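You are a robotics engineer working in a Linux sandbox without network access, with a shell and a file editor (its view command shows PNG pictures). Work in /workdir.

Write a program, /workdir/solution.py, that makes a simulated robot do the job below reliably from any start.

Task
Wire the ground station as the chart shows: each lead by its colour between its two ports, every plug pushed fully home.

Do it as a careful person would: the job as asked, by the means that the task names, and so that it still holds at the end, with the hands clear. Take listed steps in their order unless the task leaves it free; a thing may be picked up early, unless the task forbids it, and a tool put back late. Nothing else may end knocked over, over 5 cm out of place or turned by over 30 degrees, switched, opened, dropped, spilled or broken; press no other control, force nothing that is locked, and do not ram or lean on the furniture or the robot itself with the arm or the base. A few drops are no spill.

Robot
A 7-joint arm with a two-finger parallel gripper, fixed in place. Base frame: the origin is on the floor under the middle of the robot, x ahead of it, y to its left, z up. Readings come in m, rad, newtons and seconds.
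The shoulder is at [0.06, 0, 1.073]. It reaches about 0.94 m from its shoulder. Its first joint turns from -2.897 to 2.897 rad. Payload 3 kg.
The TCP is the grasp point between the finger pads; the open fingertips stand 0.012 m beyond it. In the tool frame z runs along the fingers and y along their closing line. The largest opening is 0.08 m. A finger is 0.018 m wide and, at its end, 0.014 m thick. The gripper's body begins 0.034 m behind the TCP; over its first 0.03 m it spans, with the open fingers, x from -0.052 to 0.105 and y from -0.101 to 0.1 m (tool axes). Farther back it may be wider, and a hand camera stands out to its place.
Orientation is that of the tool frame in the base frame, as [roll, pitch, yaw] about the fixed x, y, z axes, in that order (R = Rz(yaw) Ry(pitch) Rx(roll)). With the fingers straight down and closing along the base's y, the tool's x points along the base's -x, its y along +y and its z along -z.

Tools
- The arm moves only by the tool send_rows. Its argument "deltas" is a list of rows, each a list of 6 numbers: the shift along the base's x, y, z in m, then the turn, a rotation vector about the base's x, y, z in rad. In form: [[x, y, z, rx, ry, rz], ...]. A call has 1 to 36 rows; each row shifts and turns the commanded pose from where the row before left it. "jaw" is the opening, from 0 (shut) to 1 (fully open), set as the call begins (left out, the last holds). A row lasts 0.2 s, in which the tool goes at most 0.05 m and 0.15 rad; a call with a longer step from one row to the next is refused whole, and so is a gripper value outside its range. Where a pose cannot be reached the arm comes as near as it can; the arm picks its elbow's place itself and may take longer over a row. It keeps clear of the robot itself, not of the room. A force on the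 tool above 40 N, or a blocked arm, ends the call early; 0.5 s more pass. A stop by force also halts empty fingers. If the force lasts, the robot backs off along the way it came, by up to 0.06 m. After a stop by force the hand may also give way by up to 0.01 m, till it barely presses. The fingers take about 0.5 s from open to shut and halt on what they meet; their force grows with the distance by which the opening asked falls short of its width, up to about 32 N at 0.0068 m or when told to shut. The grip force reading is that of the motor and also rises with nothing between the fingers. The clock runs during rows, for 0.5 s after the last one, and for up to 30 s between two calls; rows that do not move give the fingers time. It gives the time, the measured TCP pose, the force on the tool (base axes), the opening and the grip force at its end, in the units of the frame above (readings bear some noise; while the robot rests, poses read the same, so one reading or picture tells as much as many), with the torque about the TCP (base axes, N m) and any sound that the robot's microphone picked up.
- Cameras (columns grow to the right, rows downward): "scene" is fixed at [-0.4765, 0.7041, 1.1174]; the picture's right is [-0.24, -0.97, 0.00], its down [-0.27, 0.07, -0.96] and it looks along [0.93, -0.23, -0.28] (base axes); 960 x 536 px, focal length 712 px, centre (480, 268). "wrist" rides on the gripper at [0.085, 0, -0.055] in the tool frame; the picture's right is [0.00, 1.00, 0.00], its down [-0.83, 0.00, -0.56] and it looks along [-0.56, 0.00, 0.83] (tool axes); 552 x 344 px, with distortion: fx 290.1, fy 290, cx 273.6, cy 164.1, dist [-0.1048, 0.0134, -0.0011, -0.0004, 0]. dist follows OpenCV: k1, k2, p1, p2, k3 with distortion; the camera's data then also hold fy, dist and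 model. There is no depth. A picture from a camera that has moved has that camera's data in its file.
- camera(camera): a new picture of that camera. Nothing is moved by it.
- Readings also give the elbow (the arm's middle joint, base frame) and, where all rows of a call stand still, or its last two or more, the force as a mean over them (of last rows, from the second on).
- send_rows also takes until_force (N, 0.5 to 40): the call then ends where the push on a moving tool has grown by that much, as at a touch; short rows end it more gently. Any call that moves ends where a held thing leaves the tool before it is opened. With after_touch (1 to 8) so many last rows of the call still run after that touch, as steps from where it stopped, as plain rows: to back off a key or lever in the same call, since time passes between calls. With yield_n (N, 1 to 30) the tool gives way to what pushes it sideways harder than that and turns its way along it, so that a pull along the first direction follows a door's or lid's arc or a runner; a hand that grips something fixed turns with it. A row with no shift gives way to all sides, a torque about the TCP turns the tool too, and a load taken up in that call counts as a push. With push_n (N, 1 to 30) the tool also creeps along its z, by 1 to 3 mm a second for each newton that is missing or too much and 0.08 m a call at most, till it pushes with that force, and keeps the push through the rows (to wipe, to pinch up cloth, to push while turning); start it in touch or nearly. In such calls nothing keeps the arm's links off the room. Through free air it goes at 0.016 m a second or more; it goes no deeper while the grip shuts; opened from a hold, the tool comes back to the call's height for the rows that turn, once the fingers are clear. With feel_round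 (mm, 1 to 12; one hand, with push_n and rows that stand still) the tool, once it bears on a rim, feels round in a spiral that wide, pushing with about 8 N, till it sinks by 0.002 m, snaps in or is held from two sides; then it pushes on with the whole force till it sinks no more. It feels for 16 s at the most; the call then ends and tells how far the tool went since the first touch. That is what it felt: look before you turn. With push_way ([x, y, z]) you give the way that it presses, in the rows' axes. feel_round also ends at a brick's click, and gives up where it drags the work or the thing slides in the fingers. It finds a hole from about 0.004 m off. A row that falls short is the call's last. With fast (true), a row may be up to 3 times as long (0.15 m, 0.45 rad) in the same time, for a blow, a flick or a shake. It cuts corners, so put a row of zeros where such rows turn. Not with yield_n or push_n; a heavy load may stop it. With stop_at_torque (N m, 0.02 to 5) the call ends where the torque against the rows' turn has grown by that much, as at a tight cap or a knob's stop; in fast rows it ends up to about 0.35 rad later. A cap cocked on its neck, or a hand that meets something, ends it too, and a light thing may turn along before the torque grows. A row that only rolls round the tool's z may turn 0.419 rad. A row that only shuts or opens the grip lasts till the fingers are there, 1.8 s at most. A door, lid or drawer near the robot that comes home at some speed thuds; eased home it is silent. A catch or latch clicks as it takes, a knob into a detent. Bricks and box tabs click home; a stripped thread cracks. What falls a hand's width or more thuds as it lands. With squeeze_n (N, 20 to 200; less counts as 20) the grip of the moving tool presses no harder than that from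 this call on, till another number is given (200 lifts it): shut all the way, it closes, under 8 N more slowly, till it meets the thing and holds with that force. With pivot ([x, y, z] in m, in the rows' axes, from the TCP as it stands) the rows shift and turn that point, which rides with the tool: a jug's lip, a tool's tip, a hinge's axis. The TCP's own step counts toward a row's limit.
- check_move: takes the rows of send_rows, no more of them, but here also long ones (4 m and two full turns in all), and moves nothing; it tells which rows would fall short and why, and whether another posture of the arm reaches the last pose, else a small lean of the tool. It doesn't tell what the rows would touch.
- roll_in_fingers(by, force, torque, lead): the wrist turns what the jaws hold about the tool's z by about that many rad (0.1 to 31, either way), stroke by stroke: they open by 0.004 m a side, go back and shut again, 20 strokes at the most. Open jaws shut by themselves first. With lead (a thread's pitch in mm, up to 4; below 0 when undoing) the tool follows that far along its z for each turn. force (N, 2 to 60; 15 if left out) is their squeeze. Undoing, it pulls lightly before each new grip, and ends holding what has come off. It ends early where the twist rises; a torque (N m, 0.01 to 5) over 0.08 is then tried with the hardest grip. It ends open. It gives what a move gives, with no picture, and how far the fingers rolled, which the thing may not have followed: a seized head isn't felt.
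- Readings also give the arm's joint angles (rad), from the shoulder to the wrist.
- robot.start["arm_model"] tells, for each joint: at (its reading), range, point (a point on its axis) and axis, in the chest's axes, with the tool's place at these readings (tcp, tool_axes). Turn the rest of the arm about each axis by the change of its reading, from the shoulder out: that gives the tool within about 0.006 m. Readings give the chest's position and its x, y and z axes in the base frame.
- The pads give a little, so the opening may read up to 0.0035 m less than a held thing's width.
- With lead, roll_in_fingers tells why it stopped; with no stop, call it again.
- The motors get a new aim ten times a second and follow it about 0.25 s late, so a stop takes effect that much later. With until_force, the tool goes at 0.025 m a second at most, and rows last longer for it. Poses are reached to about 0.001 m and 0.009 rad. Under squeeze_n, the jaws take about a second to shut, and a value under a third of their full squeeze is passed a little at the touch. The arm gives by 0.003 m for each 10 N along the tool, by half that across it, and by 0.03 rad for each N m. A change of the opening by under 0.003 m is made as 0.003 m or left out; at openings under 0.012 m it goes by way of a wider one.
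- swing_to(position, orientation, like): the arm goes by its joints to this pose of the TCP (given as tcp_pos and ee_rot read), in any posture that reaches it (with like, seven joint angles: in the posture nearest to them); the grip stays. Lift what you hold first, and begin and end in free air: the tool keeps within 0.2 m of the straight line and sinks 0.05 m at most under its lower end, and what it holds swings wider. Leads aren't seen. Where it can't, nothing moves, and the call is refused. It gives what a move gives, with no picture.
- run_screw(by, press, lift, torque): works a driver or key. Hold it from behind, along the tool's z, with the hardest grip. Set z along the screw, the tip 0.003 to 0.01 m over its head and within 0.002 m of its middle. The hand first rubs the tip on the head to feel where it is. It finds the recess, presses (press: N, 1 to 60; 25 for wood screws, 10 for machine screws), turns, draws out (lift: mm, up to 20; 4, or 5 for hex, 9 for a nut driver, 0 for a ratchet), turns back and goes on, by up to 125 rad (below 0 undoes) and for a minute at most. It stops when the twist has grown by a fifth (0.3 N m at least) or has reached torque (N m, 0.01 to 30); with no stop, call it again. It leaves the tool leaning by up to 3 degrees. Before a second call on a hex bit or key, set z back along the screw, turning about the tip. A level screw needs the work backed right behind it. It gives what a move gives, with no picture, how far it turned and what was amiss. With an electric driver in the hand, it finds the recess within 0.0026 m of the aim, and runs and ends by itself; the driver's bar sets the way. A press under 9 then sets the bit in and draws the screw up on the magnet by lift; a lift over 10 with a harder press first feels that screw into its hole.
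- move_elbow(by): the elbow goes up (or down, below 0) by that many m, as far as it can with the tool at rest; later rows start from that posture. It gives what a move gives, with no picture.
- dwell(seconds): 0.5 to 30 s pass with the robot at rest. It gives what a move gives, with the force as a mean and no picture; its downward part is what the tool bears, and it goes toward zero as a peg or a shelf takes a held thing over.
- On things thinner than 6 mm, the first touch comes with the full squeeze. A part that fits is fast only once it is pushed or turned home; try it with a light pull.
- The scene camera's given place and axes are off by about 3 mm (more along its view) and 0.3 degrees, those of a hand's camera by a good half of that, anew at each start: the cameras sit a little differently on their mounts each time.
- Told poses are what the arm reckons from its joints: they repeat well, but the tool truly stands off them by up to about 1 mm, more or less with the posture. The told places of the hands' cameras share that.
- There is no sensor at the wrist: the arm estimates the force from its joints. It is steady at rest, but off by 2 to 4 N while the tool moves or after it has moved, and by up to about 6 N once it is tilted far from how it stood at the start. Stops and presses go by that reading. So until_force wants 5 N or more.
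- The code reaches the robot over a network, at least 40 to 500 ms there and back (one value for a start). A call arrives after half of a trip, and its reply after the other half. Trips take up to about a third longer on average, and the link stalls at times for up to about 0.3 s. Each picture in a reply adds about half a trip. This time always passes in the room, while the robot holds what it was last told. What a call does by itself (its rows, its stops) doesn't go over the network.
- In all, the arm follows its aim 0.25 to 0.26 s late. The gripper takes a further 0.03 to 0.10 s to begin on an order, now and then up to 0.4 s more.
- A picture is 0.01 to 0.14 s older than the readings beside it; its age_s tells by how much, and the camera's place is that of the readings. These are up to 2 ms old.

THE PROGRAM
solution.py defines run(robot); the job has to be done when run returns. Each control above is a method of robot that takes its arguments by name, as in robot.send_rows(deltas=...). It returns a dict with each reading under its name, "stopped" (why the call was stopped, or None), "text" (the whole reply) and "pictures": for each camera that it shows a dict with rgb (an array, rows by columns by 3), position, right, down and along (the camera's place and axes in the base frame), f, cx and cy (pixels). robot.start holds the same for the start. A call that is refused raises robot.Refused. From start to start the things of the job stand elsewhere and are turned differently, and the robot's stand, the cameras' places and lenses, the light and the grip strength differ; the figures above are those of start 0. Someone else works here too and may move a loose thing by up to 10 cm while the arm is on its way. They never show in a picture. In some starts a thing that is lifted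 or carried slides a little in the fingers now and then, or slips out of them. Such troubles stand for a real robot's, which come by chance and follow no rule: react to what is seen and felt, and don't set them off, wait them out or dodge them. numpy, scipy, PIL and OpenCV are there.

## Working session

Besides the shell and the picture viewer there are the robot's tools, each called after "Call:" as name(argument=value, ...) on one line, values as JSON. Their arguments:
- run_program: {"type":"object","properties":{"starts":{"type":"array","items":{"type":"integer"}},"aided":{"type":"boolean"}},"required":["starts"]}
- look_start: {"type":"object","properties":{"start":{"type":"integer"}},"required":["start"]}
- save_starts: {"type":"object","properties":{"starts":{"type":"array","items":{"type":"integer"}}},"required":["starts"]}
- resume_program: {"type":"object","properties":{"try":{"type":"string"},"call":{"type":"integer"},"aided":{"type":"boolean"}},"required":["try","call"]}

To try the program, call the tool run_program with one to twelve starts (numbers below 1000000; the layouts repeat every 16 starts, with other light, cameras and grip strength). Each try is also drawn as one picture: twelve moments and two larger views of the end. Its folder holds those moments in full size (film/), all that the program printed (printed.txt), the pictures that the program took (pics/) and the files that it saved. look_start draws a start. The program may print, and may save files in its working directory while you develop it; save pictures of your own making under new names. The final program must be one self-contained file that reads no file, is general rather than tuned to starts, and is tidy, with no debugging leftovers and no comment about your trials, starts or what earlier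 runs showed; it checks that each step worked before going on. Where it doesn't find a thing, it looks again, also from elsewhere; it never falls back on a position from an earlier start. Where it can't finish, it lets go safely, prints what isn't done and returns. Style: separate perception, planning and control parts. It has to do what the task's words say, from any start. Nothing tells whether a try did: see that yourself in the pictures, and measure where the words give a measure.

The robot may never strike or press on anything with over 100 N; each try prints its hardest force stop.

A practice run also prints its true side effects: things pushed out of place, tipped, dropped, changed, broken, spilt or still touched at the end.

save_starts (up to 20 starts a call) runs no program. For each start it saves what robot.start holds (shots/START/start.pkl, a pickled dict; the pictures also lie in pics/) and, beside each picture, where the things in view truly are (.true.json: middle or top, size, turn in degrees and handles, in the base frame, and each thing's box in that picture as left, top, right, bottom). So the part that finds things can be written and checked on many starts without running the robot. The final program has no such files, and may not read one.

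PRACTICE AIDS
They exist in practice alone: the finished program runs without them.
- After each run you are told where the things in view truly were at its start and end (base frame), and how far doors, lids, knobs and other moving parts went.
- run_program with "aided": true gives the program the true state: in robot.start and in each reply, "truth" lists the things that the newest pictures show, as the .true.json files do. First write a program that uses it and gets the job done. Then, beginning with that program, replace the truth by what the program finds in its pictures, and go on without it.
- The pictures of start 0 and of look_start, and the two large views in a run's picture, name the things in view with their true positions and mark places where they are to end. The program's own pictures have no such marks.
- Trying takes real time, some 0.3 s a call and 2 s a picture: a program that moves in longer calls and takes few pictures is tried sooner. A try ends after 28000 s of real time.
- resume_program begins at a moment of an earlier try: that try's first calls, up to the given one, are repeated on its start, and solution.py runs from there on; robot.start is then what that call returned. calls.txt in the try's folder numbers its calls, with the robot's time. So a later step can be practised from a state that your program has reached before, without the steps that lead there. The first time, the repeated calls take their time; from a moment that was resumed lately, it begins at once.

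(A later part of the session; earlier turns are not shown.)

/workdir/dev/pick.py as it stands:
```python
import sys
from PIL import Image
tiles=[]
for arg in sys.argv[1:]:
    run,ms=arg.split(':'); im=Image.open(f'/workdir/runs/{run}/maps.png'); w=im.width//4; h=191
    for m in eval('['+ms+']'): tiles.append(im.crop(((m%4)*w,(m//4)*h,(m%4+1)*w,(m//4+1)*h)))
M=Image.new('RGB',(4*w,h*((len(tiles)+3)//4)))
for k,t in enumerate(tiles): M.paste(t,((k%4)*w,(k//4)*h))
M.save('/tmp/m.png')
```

Call:
run_program(starts=[129,131,136,137,139,141,142,143])

```text
start 129: the program ran to its end; ended at 959 s after 453 calls; force stops 0; side effects: none; picture: runs/015_start129/film.png
truly, at the start (base frame, m): red lead middle [0.153, 0.617, 0.743]; red plug middle [0.259, 0.681, 0.746], turned -73.0 degrees; red plug middle [0.276, 0.623, 0.746], turned -73.0 degrees; white lead middle [0.25, 0.504, 0.743]; white plug middle [0.359, 0.568, 0.746], turned -73.0 degrees; white plug middle [0.376, 0.511, 0.746], turned -73.0 degrees; green lead middle [0.358, 0.406, 0.743]; green plug middle [0.435, 0.503, 0.746], turned -52.0 degrees; green plug middle [0.471, 0.455, 0.746], turned -52.0 degrees; yellow lead middle [0.438, 0.269, 0.744]; yellow plug middle [0.466, 0.39, 0.746], turned -31.0 degrees; yellow plug middle [0.519, 0.366, 0.746], turned -29.0 degrees; blue lead middle [0.47, 0.233, 0.744]; blue plug middle [0.584, 0.285, 0.746], turned -78.0 degrees; blue plug middle [0.589, 0.23, 0.746], turned -74.0 degrees
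truly, at the end (base frame, m): red lead middle [0.489, 0.394, 0.769]; red plug middle [0.463, 0.556, 0.776], turned -45.0 degrees; red plug middle [0.658, 0.361, 0.776], turned -45.0 degrees; white lead middle [0.57, 0.302, 0.765]; white plug middle [0.694, 0.329, 0.776], turned 133.0 degrees; white plug middle [0.589, 0.433, 0.776], turned -45.0 degrees; green lead middle [0.269, 0.588, 0.756]; green plug middle [0.302, 0.718, 0.776], turned -45.0 degrees; green plug middle [0.398, 0.621, 0.776], turned -45.0 degrees; yellow lead middle [0.412, 0.528, 0.778]; yellow plug middle [0.337, 0.685, 0.776], turned -45.0 degrees; yellow plug middle [0.556, 0.465, 0.776], turned -44.0 degrees; blue lead middle [0.393, 0.465, 0.759]; blue plug middle [0.43, 0.588, 0.777], turned -45.0 degrees; blue plug middle [0.522, 0.497, 0.776], turned -45.0 degrees
All five leads are wired as the chart shows.
seated 10 t 958.9 surveys 16

start 131: the program ran to its end; ended at 1029 s after 486 calls; force stops 0; side effects: none; picture: runs/015_start131/film.png
truly, at the start (base frame, m): red lead middle [0.239, 0.616, 0.743]; red plug middle [0.333, 0.696, 0.746], turned -64.0 degrees; red plug middle [0.359, 0.643, 0.746], turned -64.0 degrees; white lead middle [0.394, 0.389, 0.743]; white plug middle [0.428, 0.511, 0.746], turned -28.0 degrees; white plug middle [0.477, 0.48, 0.746], turned -31.0 degrees; green lead middle [0.477, 0.352, 0.744]; green plug middle [0.555, 0.448, 0.746], turned -51.0 degrees; green plug middle [0.59, 0.402, 0.746], turned -56.0 degrees; yellow lead middle [0.542, 0.321, 0.743]; yellow plug middle [0.646, 0.39, 0.746], turned -71.0 degrees; yellow plug middle [0.666, 0.333, 0.746], turned -70.0 degrees; blue lead middle [0.542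, 0.156, 0.743]; blue plug middle [0.633, 0.239, 0.746], turned -62.0 degrees; blue plug middle [0.662, 0.187, 0.746], turned -62.0 degrees
truly, at the end (base frame, m): red lead middle [0.602, 0.361, 0.766]; red plug middle [0.764, 0.326, 0.776], turned -45.0 degrees; red plug middle [0.569, 0.521, 0.776], turned 6.0 degrees; white lead middle [0.663, 0.266, 0.761]; white plug middle [0.8, 0.293, 0.776], turned 135.0 degrees; white plug middle [0.695, 0.398, 0.776], turned 135.0 degrees; green lead middle [0.373, 0.555, 0.755]; green plug middle [0.408, 0.682, 0.776], turned -45.0 degrees; green plug middle [0.504, 0.586, 0.776], turned -45.0 degrees; yellow lead middle [0.492, 0.481, 0.758]; yellow plug middle [0.443, 0.65, 0.776], turned -45.0 degrees; yellow plug middle [0.663, 0.431, 0.776], turned -45.0 degrees; blue lead middle [0.5, 0.427, 0.756]; blue plug middle [0.537, 0.553, 0.776], turned -45.0 degrees; blue plug middle [0.628, 0.462, 0.776], turned -45.0 degrees
All five leads are wired as the chart shows.
seated 10 t 1028.5 surveys 17

start 136: the program ran to its end; ended at 851 s after 419 calls; force stops 0; side effects: none; picture: runs/015_start136/film.png
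truly, at the start (base frame, m): red lead middle [0.433, 0.198, 0.743]; red plug middle [0.556, 0.188, 0.746], turned -109.0 degrees; red plug middle [0.537, 0.131, 0.746], turned -109.0 degrees; white lead middle [0.513, 0.036, 0.743]; white plug middle [0.631, 0.079, 0.746], turned -84.0 degrees; white plug middle [0.637, 0.019, 0.746], turned -84.0 degrees; green lead middle [0.442, -0.085, 0.743]; green plug middle [0.564, -0.069, 0.746], turned -96.0 degrees; green plug middle [0.558, -0.129, 0.746], turned -96.0 degrees; yellow lead middle [0.426, -0.25, 0.744]; yellow plug middle [0.543, -0.203, 0.746], turned -83.0 degrees; yellow plug middle [0.549, -0.255, 0.746], turned -77.0 degrees; blue lead middle [0.43, -0.307, 0.744]; blue plug middle [0.553, -0.332, 0.746], turned -114.0 degrees; blue plug middle [0.523, -0.383, 0.746], turned -117.0 degrees
truly, at the end (base frame, m): red lead middle [0.581, -0.17, 0.765]; red plug middle [0.671, -0.31, 0.776], turned -90.0 degrees; red plug middle [0.671, -0.034, 0.776], turned -86.0 degrees; white lead middle [0.557, -0.283, 0.757]; white plug middle [0.673, -0.21, 0.776], turned -90.0 degrees; white plug middle [0.673, -0.358, 0.776], turned -90.0 degrees; green lead middle [0.556, 0.127, 0.757]; green plug middle [0.671, 0.194, 0.776], turned -90.0 degrees; green plug middle [0.671, 0.058, 0.776], turned -90.0 degrees; yellow lead middle [0.59, -0.008, 0.767]; yellow plug middle [0.673, -0.164, 0.776], turned 90.0 degrees; yellow plug middle [0.673, 0.146, 0.776], turned -90.0 degrees; blue lead middle [0.557, -0.057, 0.767]; blue plug middle [0.671, 0.012, 0.776], turned 90.0 degrees; blue plug middle [0.671, -0.118, 0.775], turned -90.0 degrees
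All five leads are wired as the chart shows.
seated 10 t 851.4 surveys 15

start 137: the program ran to its end; ended at 831 s after 404 calls; force stops 0; side effects: none; picture: runs/015_start137/film.png
truly, at the start (base frame, m): red lead middle [0.13, 0.485, 0.743]; red plug middle [0.157, 0.606, 0.746], turned -25.0 degrees; red plug middle [0.209, 0.578, 0.746], turned -29.0 degrees; white lead middle [0.231, 0.497, 0.743]; white plug middle [0.293, 0.606, 0.746], turned -39.0 degrees; white plug middle [0.337, 0.565, 0.746], turned -45.0 degrees; green lead middle [0.299, 0.387, 0.743]; green plug middle [0.372, 0.486, 0.746], turned -51.0 degrees; green plug middle [0.41, 0.44, 0.746], turned -51.0 degrees; yellow lead middle [0.225, 0.294, 0.741]; yellow plug middle [0.297, 0.397, 0.747], turned -48.0 degrees; yellow plug middle [0.336, 0.352, 0.746], turned -49.0 degrees; blue lead middle [0.385, 0.156, 0.742]; blue plug middle [0.453, 0.259, 0.746], turned -48.0 degrees; blue plug middle [0.494, 0.214, 0.746], turned -48.0 degrees
truly, at the end (base frame, m): red lead middle [0.424, 0.396, 0.768]; red plug middle [0.587, 0.361, 0.776], turned -45.0 degrees; red plug middle [0.392, 0.556, 0.776], turned 136.0 degrees; white lead middle [0.487, 0.3, 0.757]; white plug middle [0.518, 0.433, 0.776], turned -45.0 degrees; white plug middle [0.623, 0.329, 0.776], turned -45.0 degrees; green lead middle [0.196, 0.591, 0.755]; green plug middle [0.231, 0.718, 0.776], turned -45.0 degrees; green plug middle [0.327, 0.621, 0.776], turned -45.0 degrees; yellow lead middle [0.315, 0.516, 0.76]; yellow plug middle [0.267, 0.685, 0.776], turned -45.0 degrees; yellow plug middle [0.486, 0.466, 0.776], turned -45.0 degrees; blue lead middle [0.323,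 0.462, 0.757]; blue plug middle [0.36, 0.589, 0.776], turned -45.0 degrees; blue plug middle [0.452, 0.497, 0.776], turned -45.0 degrees
All five leads are wired as the chart shows.
seated 10 t 831.2 surveys 14

start 139: the program ran to its end; ended at 974 s after 476 calls; force stops 0; side effects: none; picture: runs/015_start139/film.png
truly, at the start (base frame, m): red lead middle [0.137, 0.588, 0.743]; red plug middle [0.208, 0.689, 0.746], turned -49.0 degrees; red plug middle [0.247, 0.644, 0.746], turned -49.0 degrees; white lead middle [0.337, 0.478, 0.743]; white plug middle [0.402, 0.585, 0.746], turned -45.0 degrees; white plug middle [0.445, 0.543, 0.746], turned -45.0 degrees; green lead middle [0.352, 0.448, 0.743]; green plug middle [0.415, 0.554, 0.746], turned -45.0 degrees; green plug middle [0.457, 0.511, 0.746], turned -46.0 degrees; yellow lead middle [0.371, 0.335, 0.743]; yellow plug middle [0.422, 0.45, 0.746], turned -38.0 degrees; yellow plug middle [0.469, 0.413, 0.746], turned -38.0 degrees; blue lead middle [0.498, 0.382, 0.743]; blue plug middle [0.538, 0.501, 0.746], turned -38.0 degrees; blue plug middle [0.585, 0.464, 0.746], turned -38.0 degrees
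truly, at the end (base frame, m): red lead middle [0.496, 0.467, 0.765]; red plug middle [0.658, 0.432, 0.776], turned -45.0 degrees; red plug middle [0.463, 0.627, 0.776], turned -46.0 degrees; white lead middle [0.557, 0.372, 0.757]; white plug middle [0.589, 0.504, 0.776], turned -45.0 degrees; white plug middle [0.694, 0.4, 0.776], turned -45.0 degrees; green lead middle [0.267, 0.66, 0.757]; green plug middle [0.302, 0.788, 0.776], turned -45.0 degrees; green plug middle [0.398, 0.692, 0.776], turned -45.0 degrees; yellow lead middle [0.386, 0.588, 0.759]; yellow plug middle [0.337, 0.756, 0.776], turned -45.0 degrees; yellow plug middle [0.556, 0.537, 0.776], turned -45.0 degrees; blue lead middle [0.399, 0.529, 0.756]; blue plug middle [0.43, 0.66, 0.776], turned -45.0 degrees; blue plug middle [0.522, 0.568, 0.776], turned -45.0 degrees
All five leads are wired as the chart shows.
seated 10 t 973.8 surveys 18

start 141: the program ran to its end; ended at 792 s after 415 calls; force stops 0; side effects: none; picture: runs/015_start141/film.png
truly, at the start (base frame, m): red lead middle [0.189, 0.699, 0.743]; red plug middle [0.271, 0.791, 0.746], turned -56.0 degrees; red plug middle [0.305, 0.741, 0.746], turned -56.0 degrees; white lead middle [0.301, 0.552, 0.743]; white plug middle [0.382, 0.647, 0.746], turned -55.0 degrees; white plug middle [0.417, 0.598, 0.746], turned -55.0 degrees; green lead middle [0.378, 0.425, 0.743]; green plug middle [0.444, 0.529, 0.746], turned -47.0 degrees; green plug middle [0.485, 0.485, 0.746], turned -47.0 degrees; yellow lead middle [0.516, 0.301, 0.743]; yellow plug middle [0.555, 0.42, 0.746], turned -32.0 degrees; yellow plug middle [0.606, 0.388, 0.746], turned -32.0 degrees; blue lead middle [0.567,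 0.209, 0.743]; blue plug middle [0.643, 0.306, 0.746], turned -52.0 degrees; blue plug middle [0.68, 0.259, 0.746], turned -52.0 degrees
truly, at the end (base frame, m): red lead middle [0.531, 0.432, 0.766]; red plug middle [0.693, 0.397, 0.776], turned -45.0 degrees; red plug middle [0.498, 0.592, 0.776], turned 131.0 degrees; white lead middle [0.593, 0.336, 0.757]; white plug middle [0.624, 0.469, 0.776], turned -45.0 degrees; white plug middle [0.729, 0.364, 0.776], turned -45.0 degrees; green lead middle [0.303, 0.624, 0.755]; green plug middle [0.337, 0.753, 0.775], turned -45.0 degrees; green plug middle [0.433, 0.657, 0.776], turned -45.0 degrees; yellow lead middle [0.421, 0.552, 0.759]; yellow plug middle [0.373, 0.72, 0.776], turned -45.0 degrees; yellow plug middle [0.592, 0.501, 0.776], turned -45.0 degrees; blue lead middle [0.43, 0.497, 0.756]; blue plug middle [0.466, 0.624, 0.776], turned -45.0 degrees; blue plug middle [0.558, 0.532, 0.776], turned -45.0 degrees
All five leads are wired as the chart shows.
seated 10 t 791.8 surveys 15

start 142: the program ran to its end; ended at 979 s after 434 calls; force stops 0; side effects: none; picture: runs/015_start142/film.png
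truly, at the start (base frame, m): red lead middle [0.175, 0.479, 0.745]; red plug middle [0.198, 0.6, 0.746], turned -26.0 degrees; red plug middle [0.249, 0.577, 0.747], turned -23.0 degrees; white lead middle [0.202, 0.455, 0.744]; white plug middle [0.308, 0.522, 0.746], turned -72.0 degrees; white plug middle [0.327, 0.465, 0.746], turned -67.0 degrees; green lead middle [0.362, 0.268, 0.743]; green plug middle [0.361, 0.392, 0.746], turned -14.0 degrees; green plug middle [0.419, 0.377, 0.746], turned -14.0 degrees; yellow lead middle [0.486, 0.204, 0.744]; yellow plug middle [0.466, 0.329, 0.746], turned -6.0 degrees; yellow plug middle [0.526, 0.321, 0.746], turned -7.0 degrees; blue lead middle [0.471, 0.185, 0.745]; blue plug middle [0.579, 0.244, 0.747], turned -76.0 degrees; blue plug middle [0.595, 0.186, 0.746], turned -76.0 degrees; wiring chart middle [0.649, 0.66, 0.963], turned -46.0 degrees
truly, at the end (base frame, m): red lead middle [0.494, 0.324, 0.766]; red plug middle [0.658, 0.29, 0.776], turned -45.0 degrees; red plug middle [0.463, 0.486, 0.776], turned 135.0 degrees; white lead middle [0.563, 0.236, 0.757]; white plug middle [0.589, 0.363, 0.776], turned -45.0 degrees; white plug middle [0.694, 0.258, 0.776], turned -45.0 degrees; green lead middle [0.267, 0.518, 0.757]; green plug middle [0.302, 0.647, 0.776], turned -45.0 degrees; green plug middle [0.398, 0.551, 0.776], turned -45.0 degrees; yellow lead middle [0.387, 0.447, 0.769]; yellow plug middle [0.556, 0.395, 0.776], turned 135.0 degrees; yellow plug middle [0.337, 0.614, 0.776], turned -45.0 degrees; blue lead middle [0.399, 0.397, 0.769]; blue plug middle [0.43, 0.518, 0.776], turned 135.0 degrees; blue plug middle [0.522, 0.426, 0.776], turned -44.0 degrees
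All five leads are wired as the chart shows.
seated 10 t 979.0 surveys 16

start 143: the program ran to its end; ended at 839 s after 412 calls; force stops 0; side effects: none; picture: runs/015_start143/film.png
truly, at the start (base frame, m): red lead middle [-0.001, 0.594, 0.743]; red plug middle [0.107, 0.652, 0.746], turned -76.0 degrees; red plug middle [0.122, 0.594, 0.746], turned -76.0 degrees; white lead middle [0.188, 0.434, 0.743]; white plug middle [0.264, 0.534, 0.746], turned -51.0 degrees; white plug middle [0.302, 0.487, 0.746], turned -51.0 degrees; green lead middle [0.236, 0.3, 0.745]; green plug middle [0.286, 0.414, 0.747], turned -34.0 degrees; green plug middle [0.327, 0.381, 0.749], turned -36.0 degrees; yellow lead middle [0.288, 0.351, 0.743]; yellow plug middle [0.397, 0.414, 0.746], turned -74.0 degrees; yellow plug middle [0.413, 0.356, 0.746], turned -74.0 degrees; blue lead middle [0.402, 0.239, 0.743]; blue plug middle [0.479, 0.335, 0.746], turned -53.0 degrees; blue plug middle [0.515, 0.287, 0.746], turned -53.0 degrees
truly, at the end (base frame, m): red lead middle [0.389, 0.361, 0.768]; red plug middle [0.552, 0.326, 0.776], turned -45.0 degrees; red plug middle [0.357, 0.521, 0.776], turned 136.0 degrees; white lead middle [0.452, 0.264, 0.757]; white plug middle [0.483, 0.398, 0.776], turned -45.0 degrees; white plug middle [0.588, 0.293, 0.776], turned -45.0 degrees; green lead middle [0.16, 0.556, 0.755]; green plug middle [0.196, 0.682, 0.776], turned -45.0 degrees; green plug middle [0.292, 0.586, 0.776], turned -45.0 degrees; yellow lead middle [0.281, 0.479, 0.76]; yellow plug middle [0.231, 0.65, 0.776], turned -45.0 degrees; yellow plug middle [0.45, 0.431, 0.776], turned -45.0 degrees; blue lead middle [0.289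, 0.427, 0.756]; blue plug middle [0.324, 0.553, 0.776], turned -45.0 degrees; blue plug middle [0.416, 0.462, 0.776], turned -45.0 degrees
All five leads are wired as the chart shows.
seated 10 t 839.3 surveys 15
```

```bash
cd /workdir; bash dev/brief.sh 015_start{129,131,136,137,139,141,142,143} | sed -E 's/ c0\.[0-9]//; s/NOTE //g; s/swing \[[^]]*\] None/swing/; s/p20\* OK g/ok/' | awk '/^#/{print ""; printf "%s ", $0; next} {printf "%s | ", $0}'
```

```text
# 015_start129  | m0 10/10 red@-3>None rest [-230.  162.] | m1 10/10 red@48>None rest [-171.  152.] | m2 10/10 white@145>None rest [-121.  162.] | m3 10/10 white@196>None rest [-62. 142.] | m4 10/10 green@246>0 ok-0.1 | m5 9/9 green@302>2 c1.0 ok-1.3 | m6 8/8 yellow@348>1 HOIST [348. 108.] ok-0.6 | m7 7/7 yellow@383>6 c1.9 ok-1.3 | m8 6/6 blue@507>3 HOIST [329. 108.] ok-2.4 | m9 5/5 blue@306>5 p20 p30 p30 FAIL g1.4 REFUSED 0.012 rest [354. 162.] | m10 5/5 blue@357>5 ok-1.4 | m11 4/4 white@-62>7 HOIST [566. 109.] ok-0.1 | m12 3/3 white@539>9 ok-1.9 | m13 2/2 red@-229>4 HOIST [447. 108.] ok-0.3 | m14 1/1 red@424>8 ok-1.3 | m15 0/0 0:-0.8/93 1:-0.9/93 2:-0.8/92 3:-0.6/92 4:-2.1/93 5:-1.4/91 6:-0.7/90 7:-1.7/94 8:-1.0/92 9:-1.6/94 | 
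# 015_start131  | m0 10/10 red@-63>None rest [-230.  162.] | m1 10/10 red@-5>None rest [-171.  162.] | m2 10/10 white@137>None rest [-121.  162.] HOIST | m3 10/10 green@270>0 HOIST [150. 108.] ok-0.2 | m4 9/9 green@155>2 ok-1.1 | m5 8/8 yellow@374>1 p20 p30* OK g-2.4 | m6 7/7 yellow@354>6 ok-0.7 | m7 6/6 blue@472>3 ok-0.2 | m8 5/5 blue@495>5 ok-1.9 | m9 4/4 white@-47>7 HOIST [566. 108.] p20 p30 p30 FAIL g3.0 REFUSED 0.012 rest [404. 162.] | m10 4/4 white@406>None rest [ 67. 142.] | m11 4/4 white@416>None rest [166. 182.] | m12 4/4 white@75>7 HOIST [566. 108.] ok-1.1 | m13 3/3 white@550>9 ok-1.2 | m14 2/2 red@-226>8 HOIST [320. 108.] ok-1.0 | m15 1/1 red@326>4 ok-1.9 | m16 0/0 0:-1.0/93 1:-1.4/92 2:-0.4/92 3:-0.3/93 4:-2.5/93 5:0.4/94 6:0.3/89 7:-0.3/94 8:-0.6/92 9:-2.0/91 | 
# 015_start136  swing | m0 10/10 red@5>None rest [-230.  162.] | m1 10/10 red@60>None rest [-171.  162.] | m2 10/10 white@115>None rest [-121.  162.] | m3 10/10 white@172>None rest [-62. 142.] | m4 10/10 green@263>0 ok-0.1 | m5 9/9 green@317>2 ok-0.9 | m6 8/8 yellow@449>1 HOIST [348. 108.] p20 p30* OK g-0.1 swing | m7 7/7 yellow@335>6 ok-1.2 | m8 6/6 blue@549>3 ok-1.4 | m9 5/5 blue@469>5 ok-2.3 swing | m10 4/4 white@-119>7 HOIST [566. 108.] ok-0.7 | m11 3/3 white@552>9 ok-1.0 | m12 2/2 red@-227>8 HOIST [320. 108.] ok-0.5 | m13 1/1 red@327>4 ok-1.7 swing | m14 0/0 0:-0.1/93 1:-0.3/92 2:-0.3/90 3:-0.3/92 4:-1.9/93 5:-0.2/93 6:-0.8/91 7:-0.8/94 8:-0.4/93 9:-1.1/92 | 
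# 015_start137  | m0 10/10 red@25>None rest [-230.  162.] HOIST | m1 10/10 white@123>None rest [-111.  162.] | m2 10/10 white@180>None rest [-62. 132.] | m3 10/10 green@263>0 HOIST [150. 108.] ok-0.4 | m4 9/9 green@152>2 ok-1.0 | m5 8/8 yellow@305>1 ok0.3 | m6 7/7 yellow@322>6 ok-1.1 | m7 6/6 blue@482>3 ok-0.4 | m8 5/5 blue@482>5 ok-1.8 | m9 4/4 white@-110>7 HOIST [566. 108.] ok-0.5 | m10 3/3 white@553>9 ok-1.1 | m11 2/2 red@-229>8 HOIST [320. 108.] ok-0.3 | m12 1/1 red@329>4 ok-1.0 | m13 0/0 0:0.2/93 1:-0.2/92 2:0.2/92 3:0.4/93 4:-1.5/93 5:-0.5/94 6:-0.6/89 7:-0.7/94 8:0.4/92 9:-0.3/93 | 
# 015_start139  | m0 10/10 blue@429>None rest [503. 162.] HOIST | m1 10/10 red@3>None rest [-230.  232.] | m2 10/10 red@61>None rest [-171.  162.] | m3 10/10 white@214>None MISS | m4 10/10 white@214>None rest [-121.  162.] HOIST | m5 10/10 green@307>0 c2.7 MISS | m6 10/10 green@284>None c3.2 rest [225. 151.] | m7 10/10 green@229>0 ok-0.2 | m8 9/9 green@283>2 ok-0.0 | m9 8/8 yellow@324>1 ok0.2 | m10 7/7 yellow@359>6 ok0.9 | m11 6/6 blue@438>3 ok-1.6 | m12 5/5 blue@477>5 ok-0.6 | m13 4/4 white@-122>7 HOIST [566. 109.] p20 feel p30* OK g-0.8 | m14 3/3 white@547>9 ok-0.1 | m15 2/2 red@-241>8 HOIST [330. 108.] ok0.1 | m16 1/1 red@336>4 ok-0.9 | m17 0/0 0:-0.1/93 1:-0.7/92 2:0.0/90 3:0.1/93 4:-1.8/93 5:-1.4/94 6:-1.4/89 7:-1.4/94 8:-0.7/92 9:-1.2/92 | 
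# 015_start141  | m0 10/10 red@-74>None rest [-230.  172.] | m1 10/10 red@-14>None rest [-171.  162.] | m2 10/10 white@107>None rest [-121.  162.] | m3 10/10 white@165>None rest [-62. 142.] | m4 10/10 green@235>0 p20 p30* OK g1.1 | m5 9/9 green@291>2 ok0.0 | m6 8/8 yellow@390>1 p20 feel* OK g0.6 | m7 7/7 yellow@351>6 ok-0.3 | m8 6/6 blue@532>3 ok-0.6 | m9 5/5 blue@489>5 ok-1.3 | m10 4/4 white@-123>7 HOIST [566. 108.] ok0.1 | m11 3/3 white@548>9 ok-0.3 | m12 2/2 red@-230>8 HOIST [320. 108.] ok0.0 | m13 1/1 red@327>4 ok-1.5 | m14 0/0 0:0.2/92 1:-0.6/92 2:-0.5/91 3:-0.4/93 4:-2.0/94 5:-0.9/94 6:-1.1/90 7:-1.4/95 8:-0.6/92 9:-1.4/93 | 
# 015_start142  | m0 10/10 red@-40>None rest [-230.  162.] HOIST | m1 10/10 white@91>None c2.7 rest [-121.  151.] | m2 10/10 white@77>None rest [-62. 112.] | m3 10/10 green@222>0 ok-0.5 | m4 9/9 green@268>2 ok0.1 | m5 8/8 yellow@390>1 HOIST [348. 108.] ok-0.8 | m6 6/7 | m7 7/7 yellow@353>6 c2.6 REFUSED 0.0121 rest [295. 150.] | m8 7/7 yellow@298>6 ok-0.1 swing | m9 6/6 blue@509>3 ok-1.0 | m10 5/5 blue@395>5 ok-1.4 | m11 4/4 white@-129>7 HOIST [566. 108.] ok-1.4 | m12 3/3 white@539>9 ok-0.8 | m13 2/2 red@-230>8 HOIST [281. 109.] ok-0.5 | m14 1/1 red@294>4 ok-1.3 | m15 0/0 0:-0.2/93 1:-0.5/92 2:-0.0/92 3:0.4/94 4:-1.9/93 5:-1.1/94 6:-1.0/88 7:-1.0/89 8:-0.5/92 9:-1.3/93 | 
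# 015_start143  | m0 10/10 red@-40>None rest [-230.  162.] | m1 10/10 red@10>None rest [-171.  162.] | m2 10/10 white@153>None rest [-121.  162.] | m3 10/10 white@189>None rest [-62. 142.] | m4 10/10 green@254>0 HOIST [150. 108.] ok-0.3 | m5 9/9 green@153>2 ok0.0 | m6 8/8 yellow@383>6 ok0.4 | m7 7/7 yellow@331>1 ok0.1 | m8 6/6 blue@446>3 ok-0.3 | m9 5/5 blue@500>5 c1.6 ok-0.8 | m10 4/4 white@-120>7 HOIST [566. 109.] ok0.1 | m11 3/3 white@552>9 ok-0.2 | m12 2/2 red@-228>8 HOIST [320. 108.] ok0.6 | m13 1/1 red@327>4 ok-0.9 | m14 0/0 swing 0:-0.6/93 1:-0.8/92 2:-0.7/91 3:-0.6/92 4:-2.3/95 5:-1.2/92 6:-1.2/88 7:-1.2/94 8:-0.8/92 9:-1.1/93 | 
```

View /workdir/runs/015_start131/film.png

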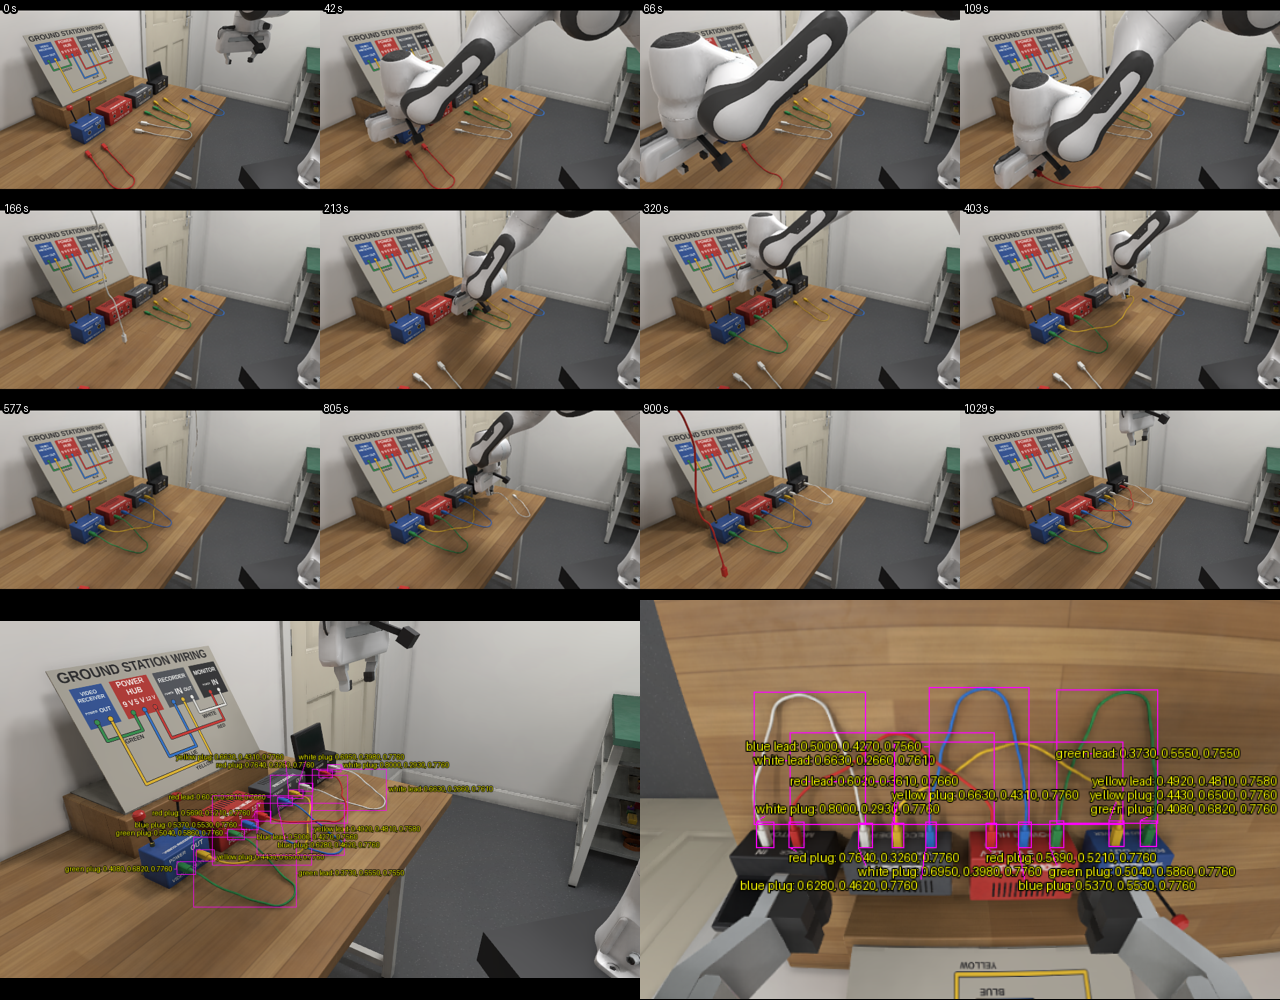

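```bash
cd /workdir && python3 dev/pick.py 015_start139:0,1,3,4,5,6,7,8 015_start142:0,1,2,3,5,6,7,8 015_start129:6,7,9,10 015_start131:9,10,11,12; awk '/== map 3 /,/== map 4 /' runs/015_start139/log.txt | cut -c1-250 | head -9; awk '/== map 5 /,/== map 6 /' runs/015_start139/log.txt | cut -c1-250| head -12; awk '/== map 7 /,/== map 8 /' runs/015_start142/log.txt | cut -c1-250| head -20
```

```text
== map 3 10 r(-242,223 y51 m95) r(-173,158 y31 m94) g(246,99 y0 m93) g(306,99 y-1 m92) b(504,157 y8 m90) b(438,187 y14 m90) y(384,162 y7 m93) y(324,170 y8 m87) w(275,88 y0 m90) w(215,88 y-0 m89)
 choices [('white', 214, None, 0, 0.9)]
 send 9 {'jaw': 0.6} t 204.9 err [-0.6  0.9 -0.5] 0.004 F [-2.1 -1.7  0.2] w 0.0481   q [ 1.2  0.7 -0.2  1.9  0.1  0.4  0.2] 
  pic 29
 closer (215,89 y-0 m93) [-0.3 -0.9  0. ] 
 grasp 1.05 [-0.   0.2  0. ] 0.0185
 send 3 {'jaw': 0.29} t 207.4 err [ 0.5 -0.9 -0.4] 0.003 F [-1.4 -0.7  0.6] w 0.0229   q [ 1.2  0.7 -0.1  1.9  0.1  0.4  0.2] 
 send 1 {} t 208.2 err [ 1.  -0.5  0.3] 0.003 F [-0.5 -0.7  0.2] w 0.0229   q [ 1.2  0.7 -0.1  1.8  0.1  0.4  0.2] 
 send 1 {'until_force': 7} t 210.4 err [0.9 0.  5.9] 0.003 F [-1.8 -1.8  0.3] w 0.0229  stopped in row 1: the force on the tool changed by as much as was asked; the commanded pose now lies on the row's line, as far along as the tool got q [ 1.2  0.8 
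== map 5 10 r(-242,224 y51 m96) r(-173,158 y31 m93) g(308,100 y-1 m91) g(285,89 y-11 m91) b(504,158 y8 m91) b(438,187 y14 m90) y(385,162 y7 m93) y(325,170 y8 m87) w(-49,186 y-16 m89) w(-122,158 y-10 m89)
 choices [('green', 307, 0, 0, 2.7)]
 send 7 {'jaw': 0.6} t 309.9 err [1.1 0.6 1.4] 0.009 F [-1.3  0.1  0.1] w 0.0481   q [ 1.   0.6 -0.1  2.   0.   0.4  0.1] 
  pic 39
 closer (307,101 y-1 m92) [-1.1 -0.4  0. ] 
 grasp 2.71 [-0.02  0.2   0.  ] 0.0185
 send 3 {'jaw': 0.29} t 311.8 err [1.6 0.6 0.8] 0.008 F [-0.5 -1.5  1.4] w 0.0229   q [ 1.   0.6 -0.1  2.   0.   0.3  0.1] 
 send 1 {} t 312.6 err [1.7 1.1 1.1] 0.008 F [ 0.2 -1.1  0.3] w 0.0229   q [ 1.   0.6 -0.1  2.   0.   0.3  0.1] 
 send 1 {'until_force': 7} t 314.8 err [1.5 0.5 5.6] 0.009 F [-2.5 -2.4  1.1] w 0.0229  stopped in row 1: the force on the tool changed by as much as was asked; the commanded pose now lies on the row's line, as far along as the tool got q [ 1.   0.7 
 send 1 {'until_force': 7} t 315.9 err [1.3 0.6 5.6] 0.003 F [-1.3 -1.4  1.4] w 0.0229  stopped in row 1: the force on the tool changed by as much as was asked; the commanded pose now lies on the row's line, as far along as the tool got q [ 1.   0.7 
 send 1 {'until_force': 7} t 317.1 err [0.7 0.8 5.5] 0.003 F [-1.3 -1.3 -0.1] w 0.0229  stopped in row 1: the force on the tool changed by as much as was asked; the commanded pose now lies on the row's line, as far along as the tool got q [ 1.   0.7 
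 MISS
== map 7 7 r(-231,158 y-9 m95) r(-161,185 y-17 m93) b(532,147 y-95 m91) b(510,93 y-50 m89) y(354,179 y-70 m87) w(-58,106 y26 m91) w(-128,132 y46 z9 p-1 m84)
 choices [('yellow', 353, 6, 0, 2.6)]
 send 17 {'jaw': 0.6} t 447.5 err [3.2 1.1 0.8] 0.012 F [-0.7 -0.5  2. ] w 0.0476   q [ 0.9  0.2 -0.2  2.5 -0.4  0.3  1.5] 
  pic 51
 closer (354,179 y-71 m93) [-0.1  0.2 -0.1] 
 grasp 2.55 [-1.24  0.2   0.  ] 0.0185
 send 3 {'jaw': 0.29} t 449.9 err [2.8 1.8 1.1] 0.01 F [ 0.7 -0.2  0.4] w 0.0226   q [ 0.9  0.4 -0.2  2.5 -0.5  0.2  1.6] 
 send 1 {} t 450.9 err [3.  1.5 0.5] 0.01 F [0.4 0.  0.4] w 0.0226   q [ 0.9  0.4 -0.3  2.5 -0.5  0.2  1.6] 
 send 1 {'until_force': 7} t 453.2 err [3.8 1.  1.1] 0.01 F [-0.3  0.9  1.2] w 0.0226   q [ 0.9  0.5 -0.3  2.5 -0.5  0.1  1.6] 
 send 1 {'jaw': 0.0} t 454.5 err [-0.1 -0.1  0.1] 0.0 F [-0.5  0.9  1.4] w 0.0121   q [ 0.9  0.5 -0.3  2.5 -0.5  0.1  1.6] 
 hold [ -4.   -0.  -11.8] -12
 send 1 {'until_force': 7} t 455.9 err [-0.9  0.4 -0.5] 0.0 F [-0.1 -0.6  1. ] w 0.0121   q [ 0.9  0.4 -0.3  2.5 -0.5  0.1  1.6] 
 send 1 {'until_force': 7} t 458.3 err [-0.2  0.2  0. ] 0.0 F [ 0.7 -0.6  0.4] w 0.0121   q [ 0.9  0.3 -0.2  2.5 -0.5  0.2  1.5] 
 REFUSED 0.0121
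 send 1 {'until_force': 7} t 459.4 err [-0.2  0.2 -0.3] 0.0 F [ 0.8 -0.6  0.4] w 0.0121   q [ 0.9  0.3 -0.2  2.5 -0.5  0.2  1.5] 
NOTE rest [295. 150.] 
 send 9 {'until_force': 7} t 463.4 err [ 0.   1.  -0.4] 0.011 F [0.4 0.4 0.6] w 0.0121   q [ 0.4  0.4  0.2  2.4 -0.5  0.1  0.4] 
 send 2 {'until_force': 7} t 466.0 err [-0.5 -0.2 -0.2] 0.004 F [-0.4  0.4  0.8] w 0.0121   q [ 0.6  0.5  0.1  2.5 -0.6  0.   0.5] 
 send 1 {'until_force': 7} t 467.3 err [-0.4 -0.1  0.3] 0.004 F [-0.4  0.4  1.4] w 0.0121   q [ 0.6  0.5  0.   2.4 -0.6 -0.   0.5] 
 send 1 {'jaw': 0.5} t 468.6 err [-0.4 -0.1  0.4] 0.004 F [-0.4  0.3  1.7] w 0.0398   q [ 0.6  0.5  0.   2.4 -0.6 -0.   0.5] 
```

View /tmp/m.png

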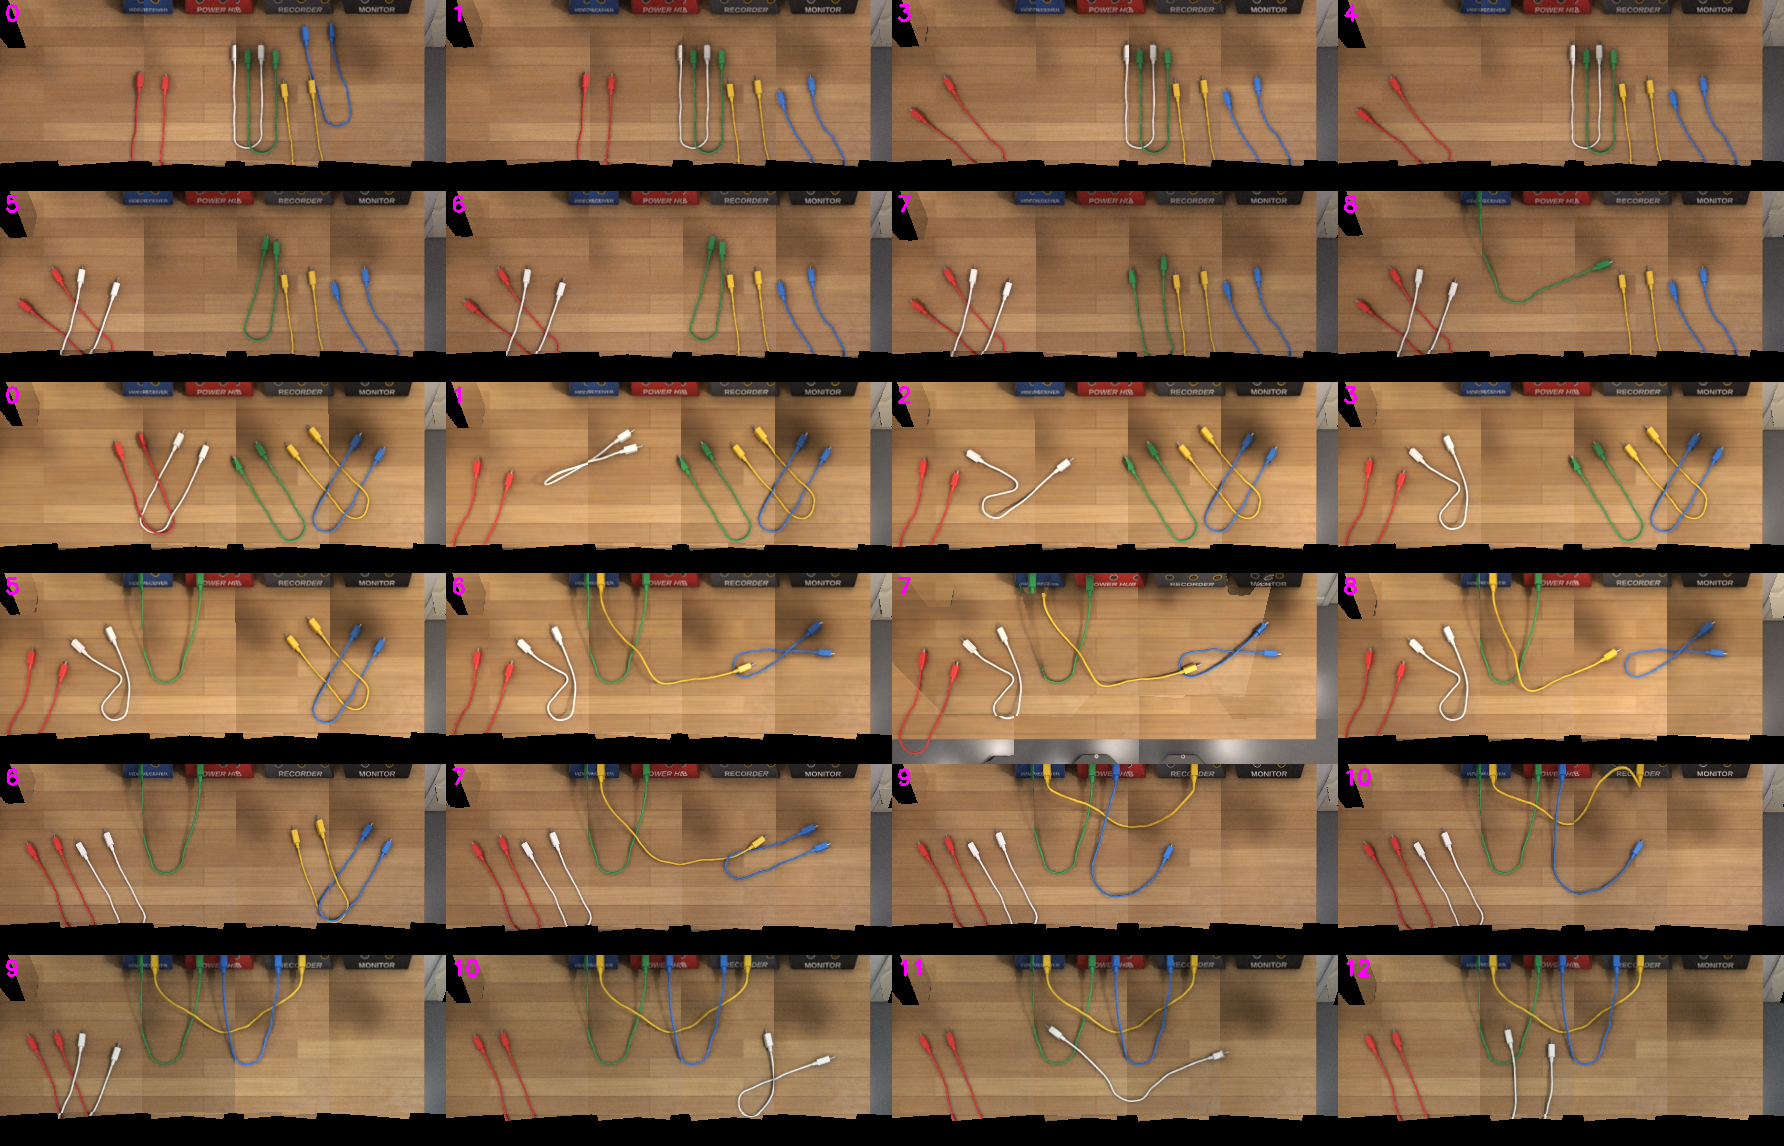

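```bash
cd /workdir; cat build.sh; wc -l src/*.py dev/debug.py; cat src/a_base.py
```

```text
#!/bin/bash
cd /workdir
if [ "$1" = final ]; then cat src/*.py | grep -v '#DBG' > solution.py; else cat src/*.py dev/debug.py > solution.py; echo "$2" >> solution.py; fi
python3 -c "import ast;ast.parse(open('solution.py').read())"
  195 src/a_base.py
  206 src/b_station.py
   67 src/c_chart.py
  294 src/d_leads.py
  410 src/e_plan.py
  116 src/f_arm.py
  370 src/g_job.py
   38 dev/debug.py
 1696 total
"""Wires the ground station: reads the chart, then plugs in each lead, plug by plug.

The file has four parts: geometry, perception, planning and control.
Lengths are in metres and angles in radians, in the robot's base frame unless said otherwise.
"""
import contextlib
import itertools
from collections import Counter
from dataclasses import astuple, dataclass, replace
from functools import cached_property

import cv2
import numpy as np
from scipy.ndimage import gaussian_filter1d, map_coordinates
from scipy.optimize import least_squares
from scipy.spatial.transform import Rotation

# ======================================================================================
# Geometry: the measures of the things, frames and cameras
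# ======================================================================================

UP = np.array([0.0, 0.0, 1.0])
COLOURS = ("red", "green", "blue", "yellow", "white")


@dataclass(frozen=True)
class DeviceType:
    name: str
    shade: int      # channel in case_masks: blue, red or dark
    middle: float   # usual place along the row, from the first port
    width: float
    depth: float
    ports: tuple    # (label, offset to the right of the middle, length of the pin that it takes)


POWER_PIN, VIDEO_PIN = 0.009, 0.013
DEVICE_TYPES = (
    DeviceType("receiver", 0, 0.024, 0.108, 0.072, (("POWER", -0.024, POWER_PIN), ("OUT", 0.024, VIDEO_PIN))),
    DeviceType("hub", 1, 0.182, 0.148, 0.082,
               (("9 V", -0.046, POWER_PIN), ("5 V", 0.0, POWER_PIN), ("12 V", 0.046, POWER_PIN))),
    DeviceType("recorder", 2, 0.358, 0.148, 0.076,
               (("POWER", -0.046, POWER_PIN), ("IN", 0.0, VIDEO_PIN), ("OUT", 0.046, VIDEO_PIN))),
    DeviceType("monitor", 2, 0.528, 0.136, 0.058, (("POWER", -0.024, POWER_PIN), ("IN", 0.024, VIDEO_PIN))),
)
ROW_LENGTH = 0.552      # first port to last port
CASE_HEIGHT = 0.066
PORT_HEIGHT = 0.036
USUAL_BENCH_Z = 0.74    # first guess only; the bench's height is measured

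BODY_LENGTH, BODY_WIDTH = 0.028, 0.013      # a plug's grip
RELIEF_LENGTH = 0.011                       # the cone between grip and cord
CORD_LENGTH = 0.42


def unit(v):
    return v / np.linalg.norm(v)


def heading(yaw):
    return np.array([np.cos(yaw), np.sin(yaw), 0.0])


def wrap(angle):
    return (angle + np.pi) % (2 * np.pi) - np.pi


def turn(vector):
    return Rotation.from_rotvec(vector).as_matrix()


TOOL_TO_LEVEL = np.diag([-1.0, 1.0, -1.0])


@dataclass(frozen=True)
class Pose:
    """The TCP with the fingers down, tipped by tilt toward yaw and rolled about that heading.

    The camera trails behind. The yaw is not wrapped, so it also says which way round the wrist has gone.
    """
    position: np.ndarray
    yaw: float
    tilt: float
    roll: float = 0.0

    @classmethod
    def of(cls, reading, near_yaw):
        level = Rotation.from_euler("xyz", reading["ee_rot"]).as_matrix() @ TOOL_TO_LEVEL
        yaw, roll, pitch = Rotation.from_matrix(level).as_euler("ZXY")
        return cls(np.array(reading["tcp_pos"]), near_yaw + wrap(yaw - near_yaw), -pitch, roll)

    @cached_property
    def axes(self):
        """The hand's forward, left and up; up runs from the fingertips to the wrist."""
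        return Rotation.from_euler("ZXY", [self.yaw, self.roll, -self.tilt]).as_matrix()

    def shifted(self, by):
        return replace(self, position=self.position + by)

    def angle_to(self, other):
        return abs(other.yaw - self.yaw) + np.hypot(other.tilt - self.tilt, other.roll - self.roll)

    def toward(self, other, share):
        return Pose(*(a + share * (b - a) for a, b in zip(astuple(self), astuple(other))))


@dataclass(frozen=True)
class Stand:
    """An upright frame on the bench: right along a face, out from it toward the robot, and up."""
    origin: np.ndarray
    yaw: float      # the heading into the face

    @property
    def ahead(self):
        return heading(self.yaw)

    @property
    def right(self):
        return np.cross(self.ahead, UP)

    @cached_property
    def axes(self):
        return np.column_stack([self.right, -self.ahead, UP])

    def at(self, right, out, up):
        return self.origin + np.stack(np.broadcast_arrays(right, out, up), -1) @ self.axes.T

    def local(self, points):
        return (points - self.origin) @ self.axes


@dataclass
class View:
    """A picture with its camera. The axes' columns are right, down and along."""
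    rgb: np.ndarray
    position: np.ndarray
    axes: np.ndarray
    focal: np.ndarray
    centre: np.ndarray
    dist: np.ndarray
    hand: tuple = None      # (pose, opening) for the wrist camera

    @classmethod
    def of(cls, picture, hand=None):
        axes = np.column_stack([picture["right"], picture["down"], picture["along"]])
        return cls(np.ascontiguousarray(picture["rgb"]), np.array(picture["position"], float), axes,
                   np.array([picture["f"], picture.get("fy", picture["f"])]),
                   np.array([picture["cx"], picture["cy"]]), np.array(picture.get("dist", [0.0] * 5), float), hand)

    def corrected(self, mount):
        """The view with the camera shifted and turned on its mount by six numbers in its own axes."""
        return replace(self, position=self.position + self.axes @ mount[:3], axes=self.axes @ turn(mount[3:]))

    def project(self, points):
        """Pixels of the points; those behind the camera or far outside its field land far off the picture."""
        p = (np.asarray(points) - self.position) @ self.axes
        depth = np.maximum(p[..., 2], 1e-4)
        x, y = p[..., 0] / depth, p[..., 1] / depth
        k1, k2, p1, p2, k3 = self.dist
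        r2 = x * x + y * y
        gain = 1 + r2 * (k1 + r2 * (k2 + r2 * k3))
        bent = np.stack([x * gain + 2 * p1 * x * y + p2 * (r2 + 2 * x * x),
                         y * gain + p1 * (r2 + 2 * y * y) + 2 * p2 * x * y], -1)
        return np.clip(bent * self.focal + self.centre, -5000, 5000)

    def rays(self, pixels):
        flat = ((np.asarray(pixels, float) - self.centre) / self.focal).reshape(-1, 1, 2)
        xy = cv2.undistortPoints(flat, np.eye(3), self.dist).reshape(-1, 2)
        return (np.column_stack([xy, np.ones(len(xy))]) @ self.axes.T).reshape(np.shape(pixels)[:-1] + (3,))

    def on_level(self, pixels, z):
        rays = self.rays(pixels)
        return self.position + rays * ((z - self.position[2]) / rays[..., 2:])

    def shows(self, point, margin):
        u, v = self.project(point)
        return margin < u < self.rgb.shape[1] - margin and margin < v < self.rgb.shape[0] - margin

    def sample(self, image, points, mode=cv2.INTER_LINEAR):
        """The image's values at a grid of points; zero outside the picture."""
        uv = self.project(points).astype(np.float32)
        return cv2.remap(image, uv[..., 0], uv[..., 1], mode)


def lattice(low, high, step):
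    axes = [np.linspace(a, b, max(1, int(np.ceil((b - a) / step)) + 1)) for a, b in zip(low, high)]
    return np.stack(np.meshgrid(*axes), -1).reshape(-1, 3)


def box_corners(low, high):
    return np.array(list(itertools.product(*zip(low, high))))


def paint_hull(mask, view, points):
    cv2.fillConvexPoly(mask, cv2.convexHull(np.rint(view.project(points)).astype(np.int32)), 1)
```

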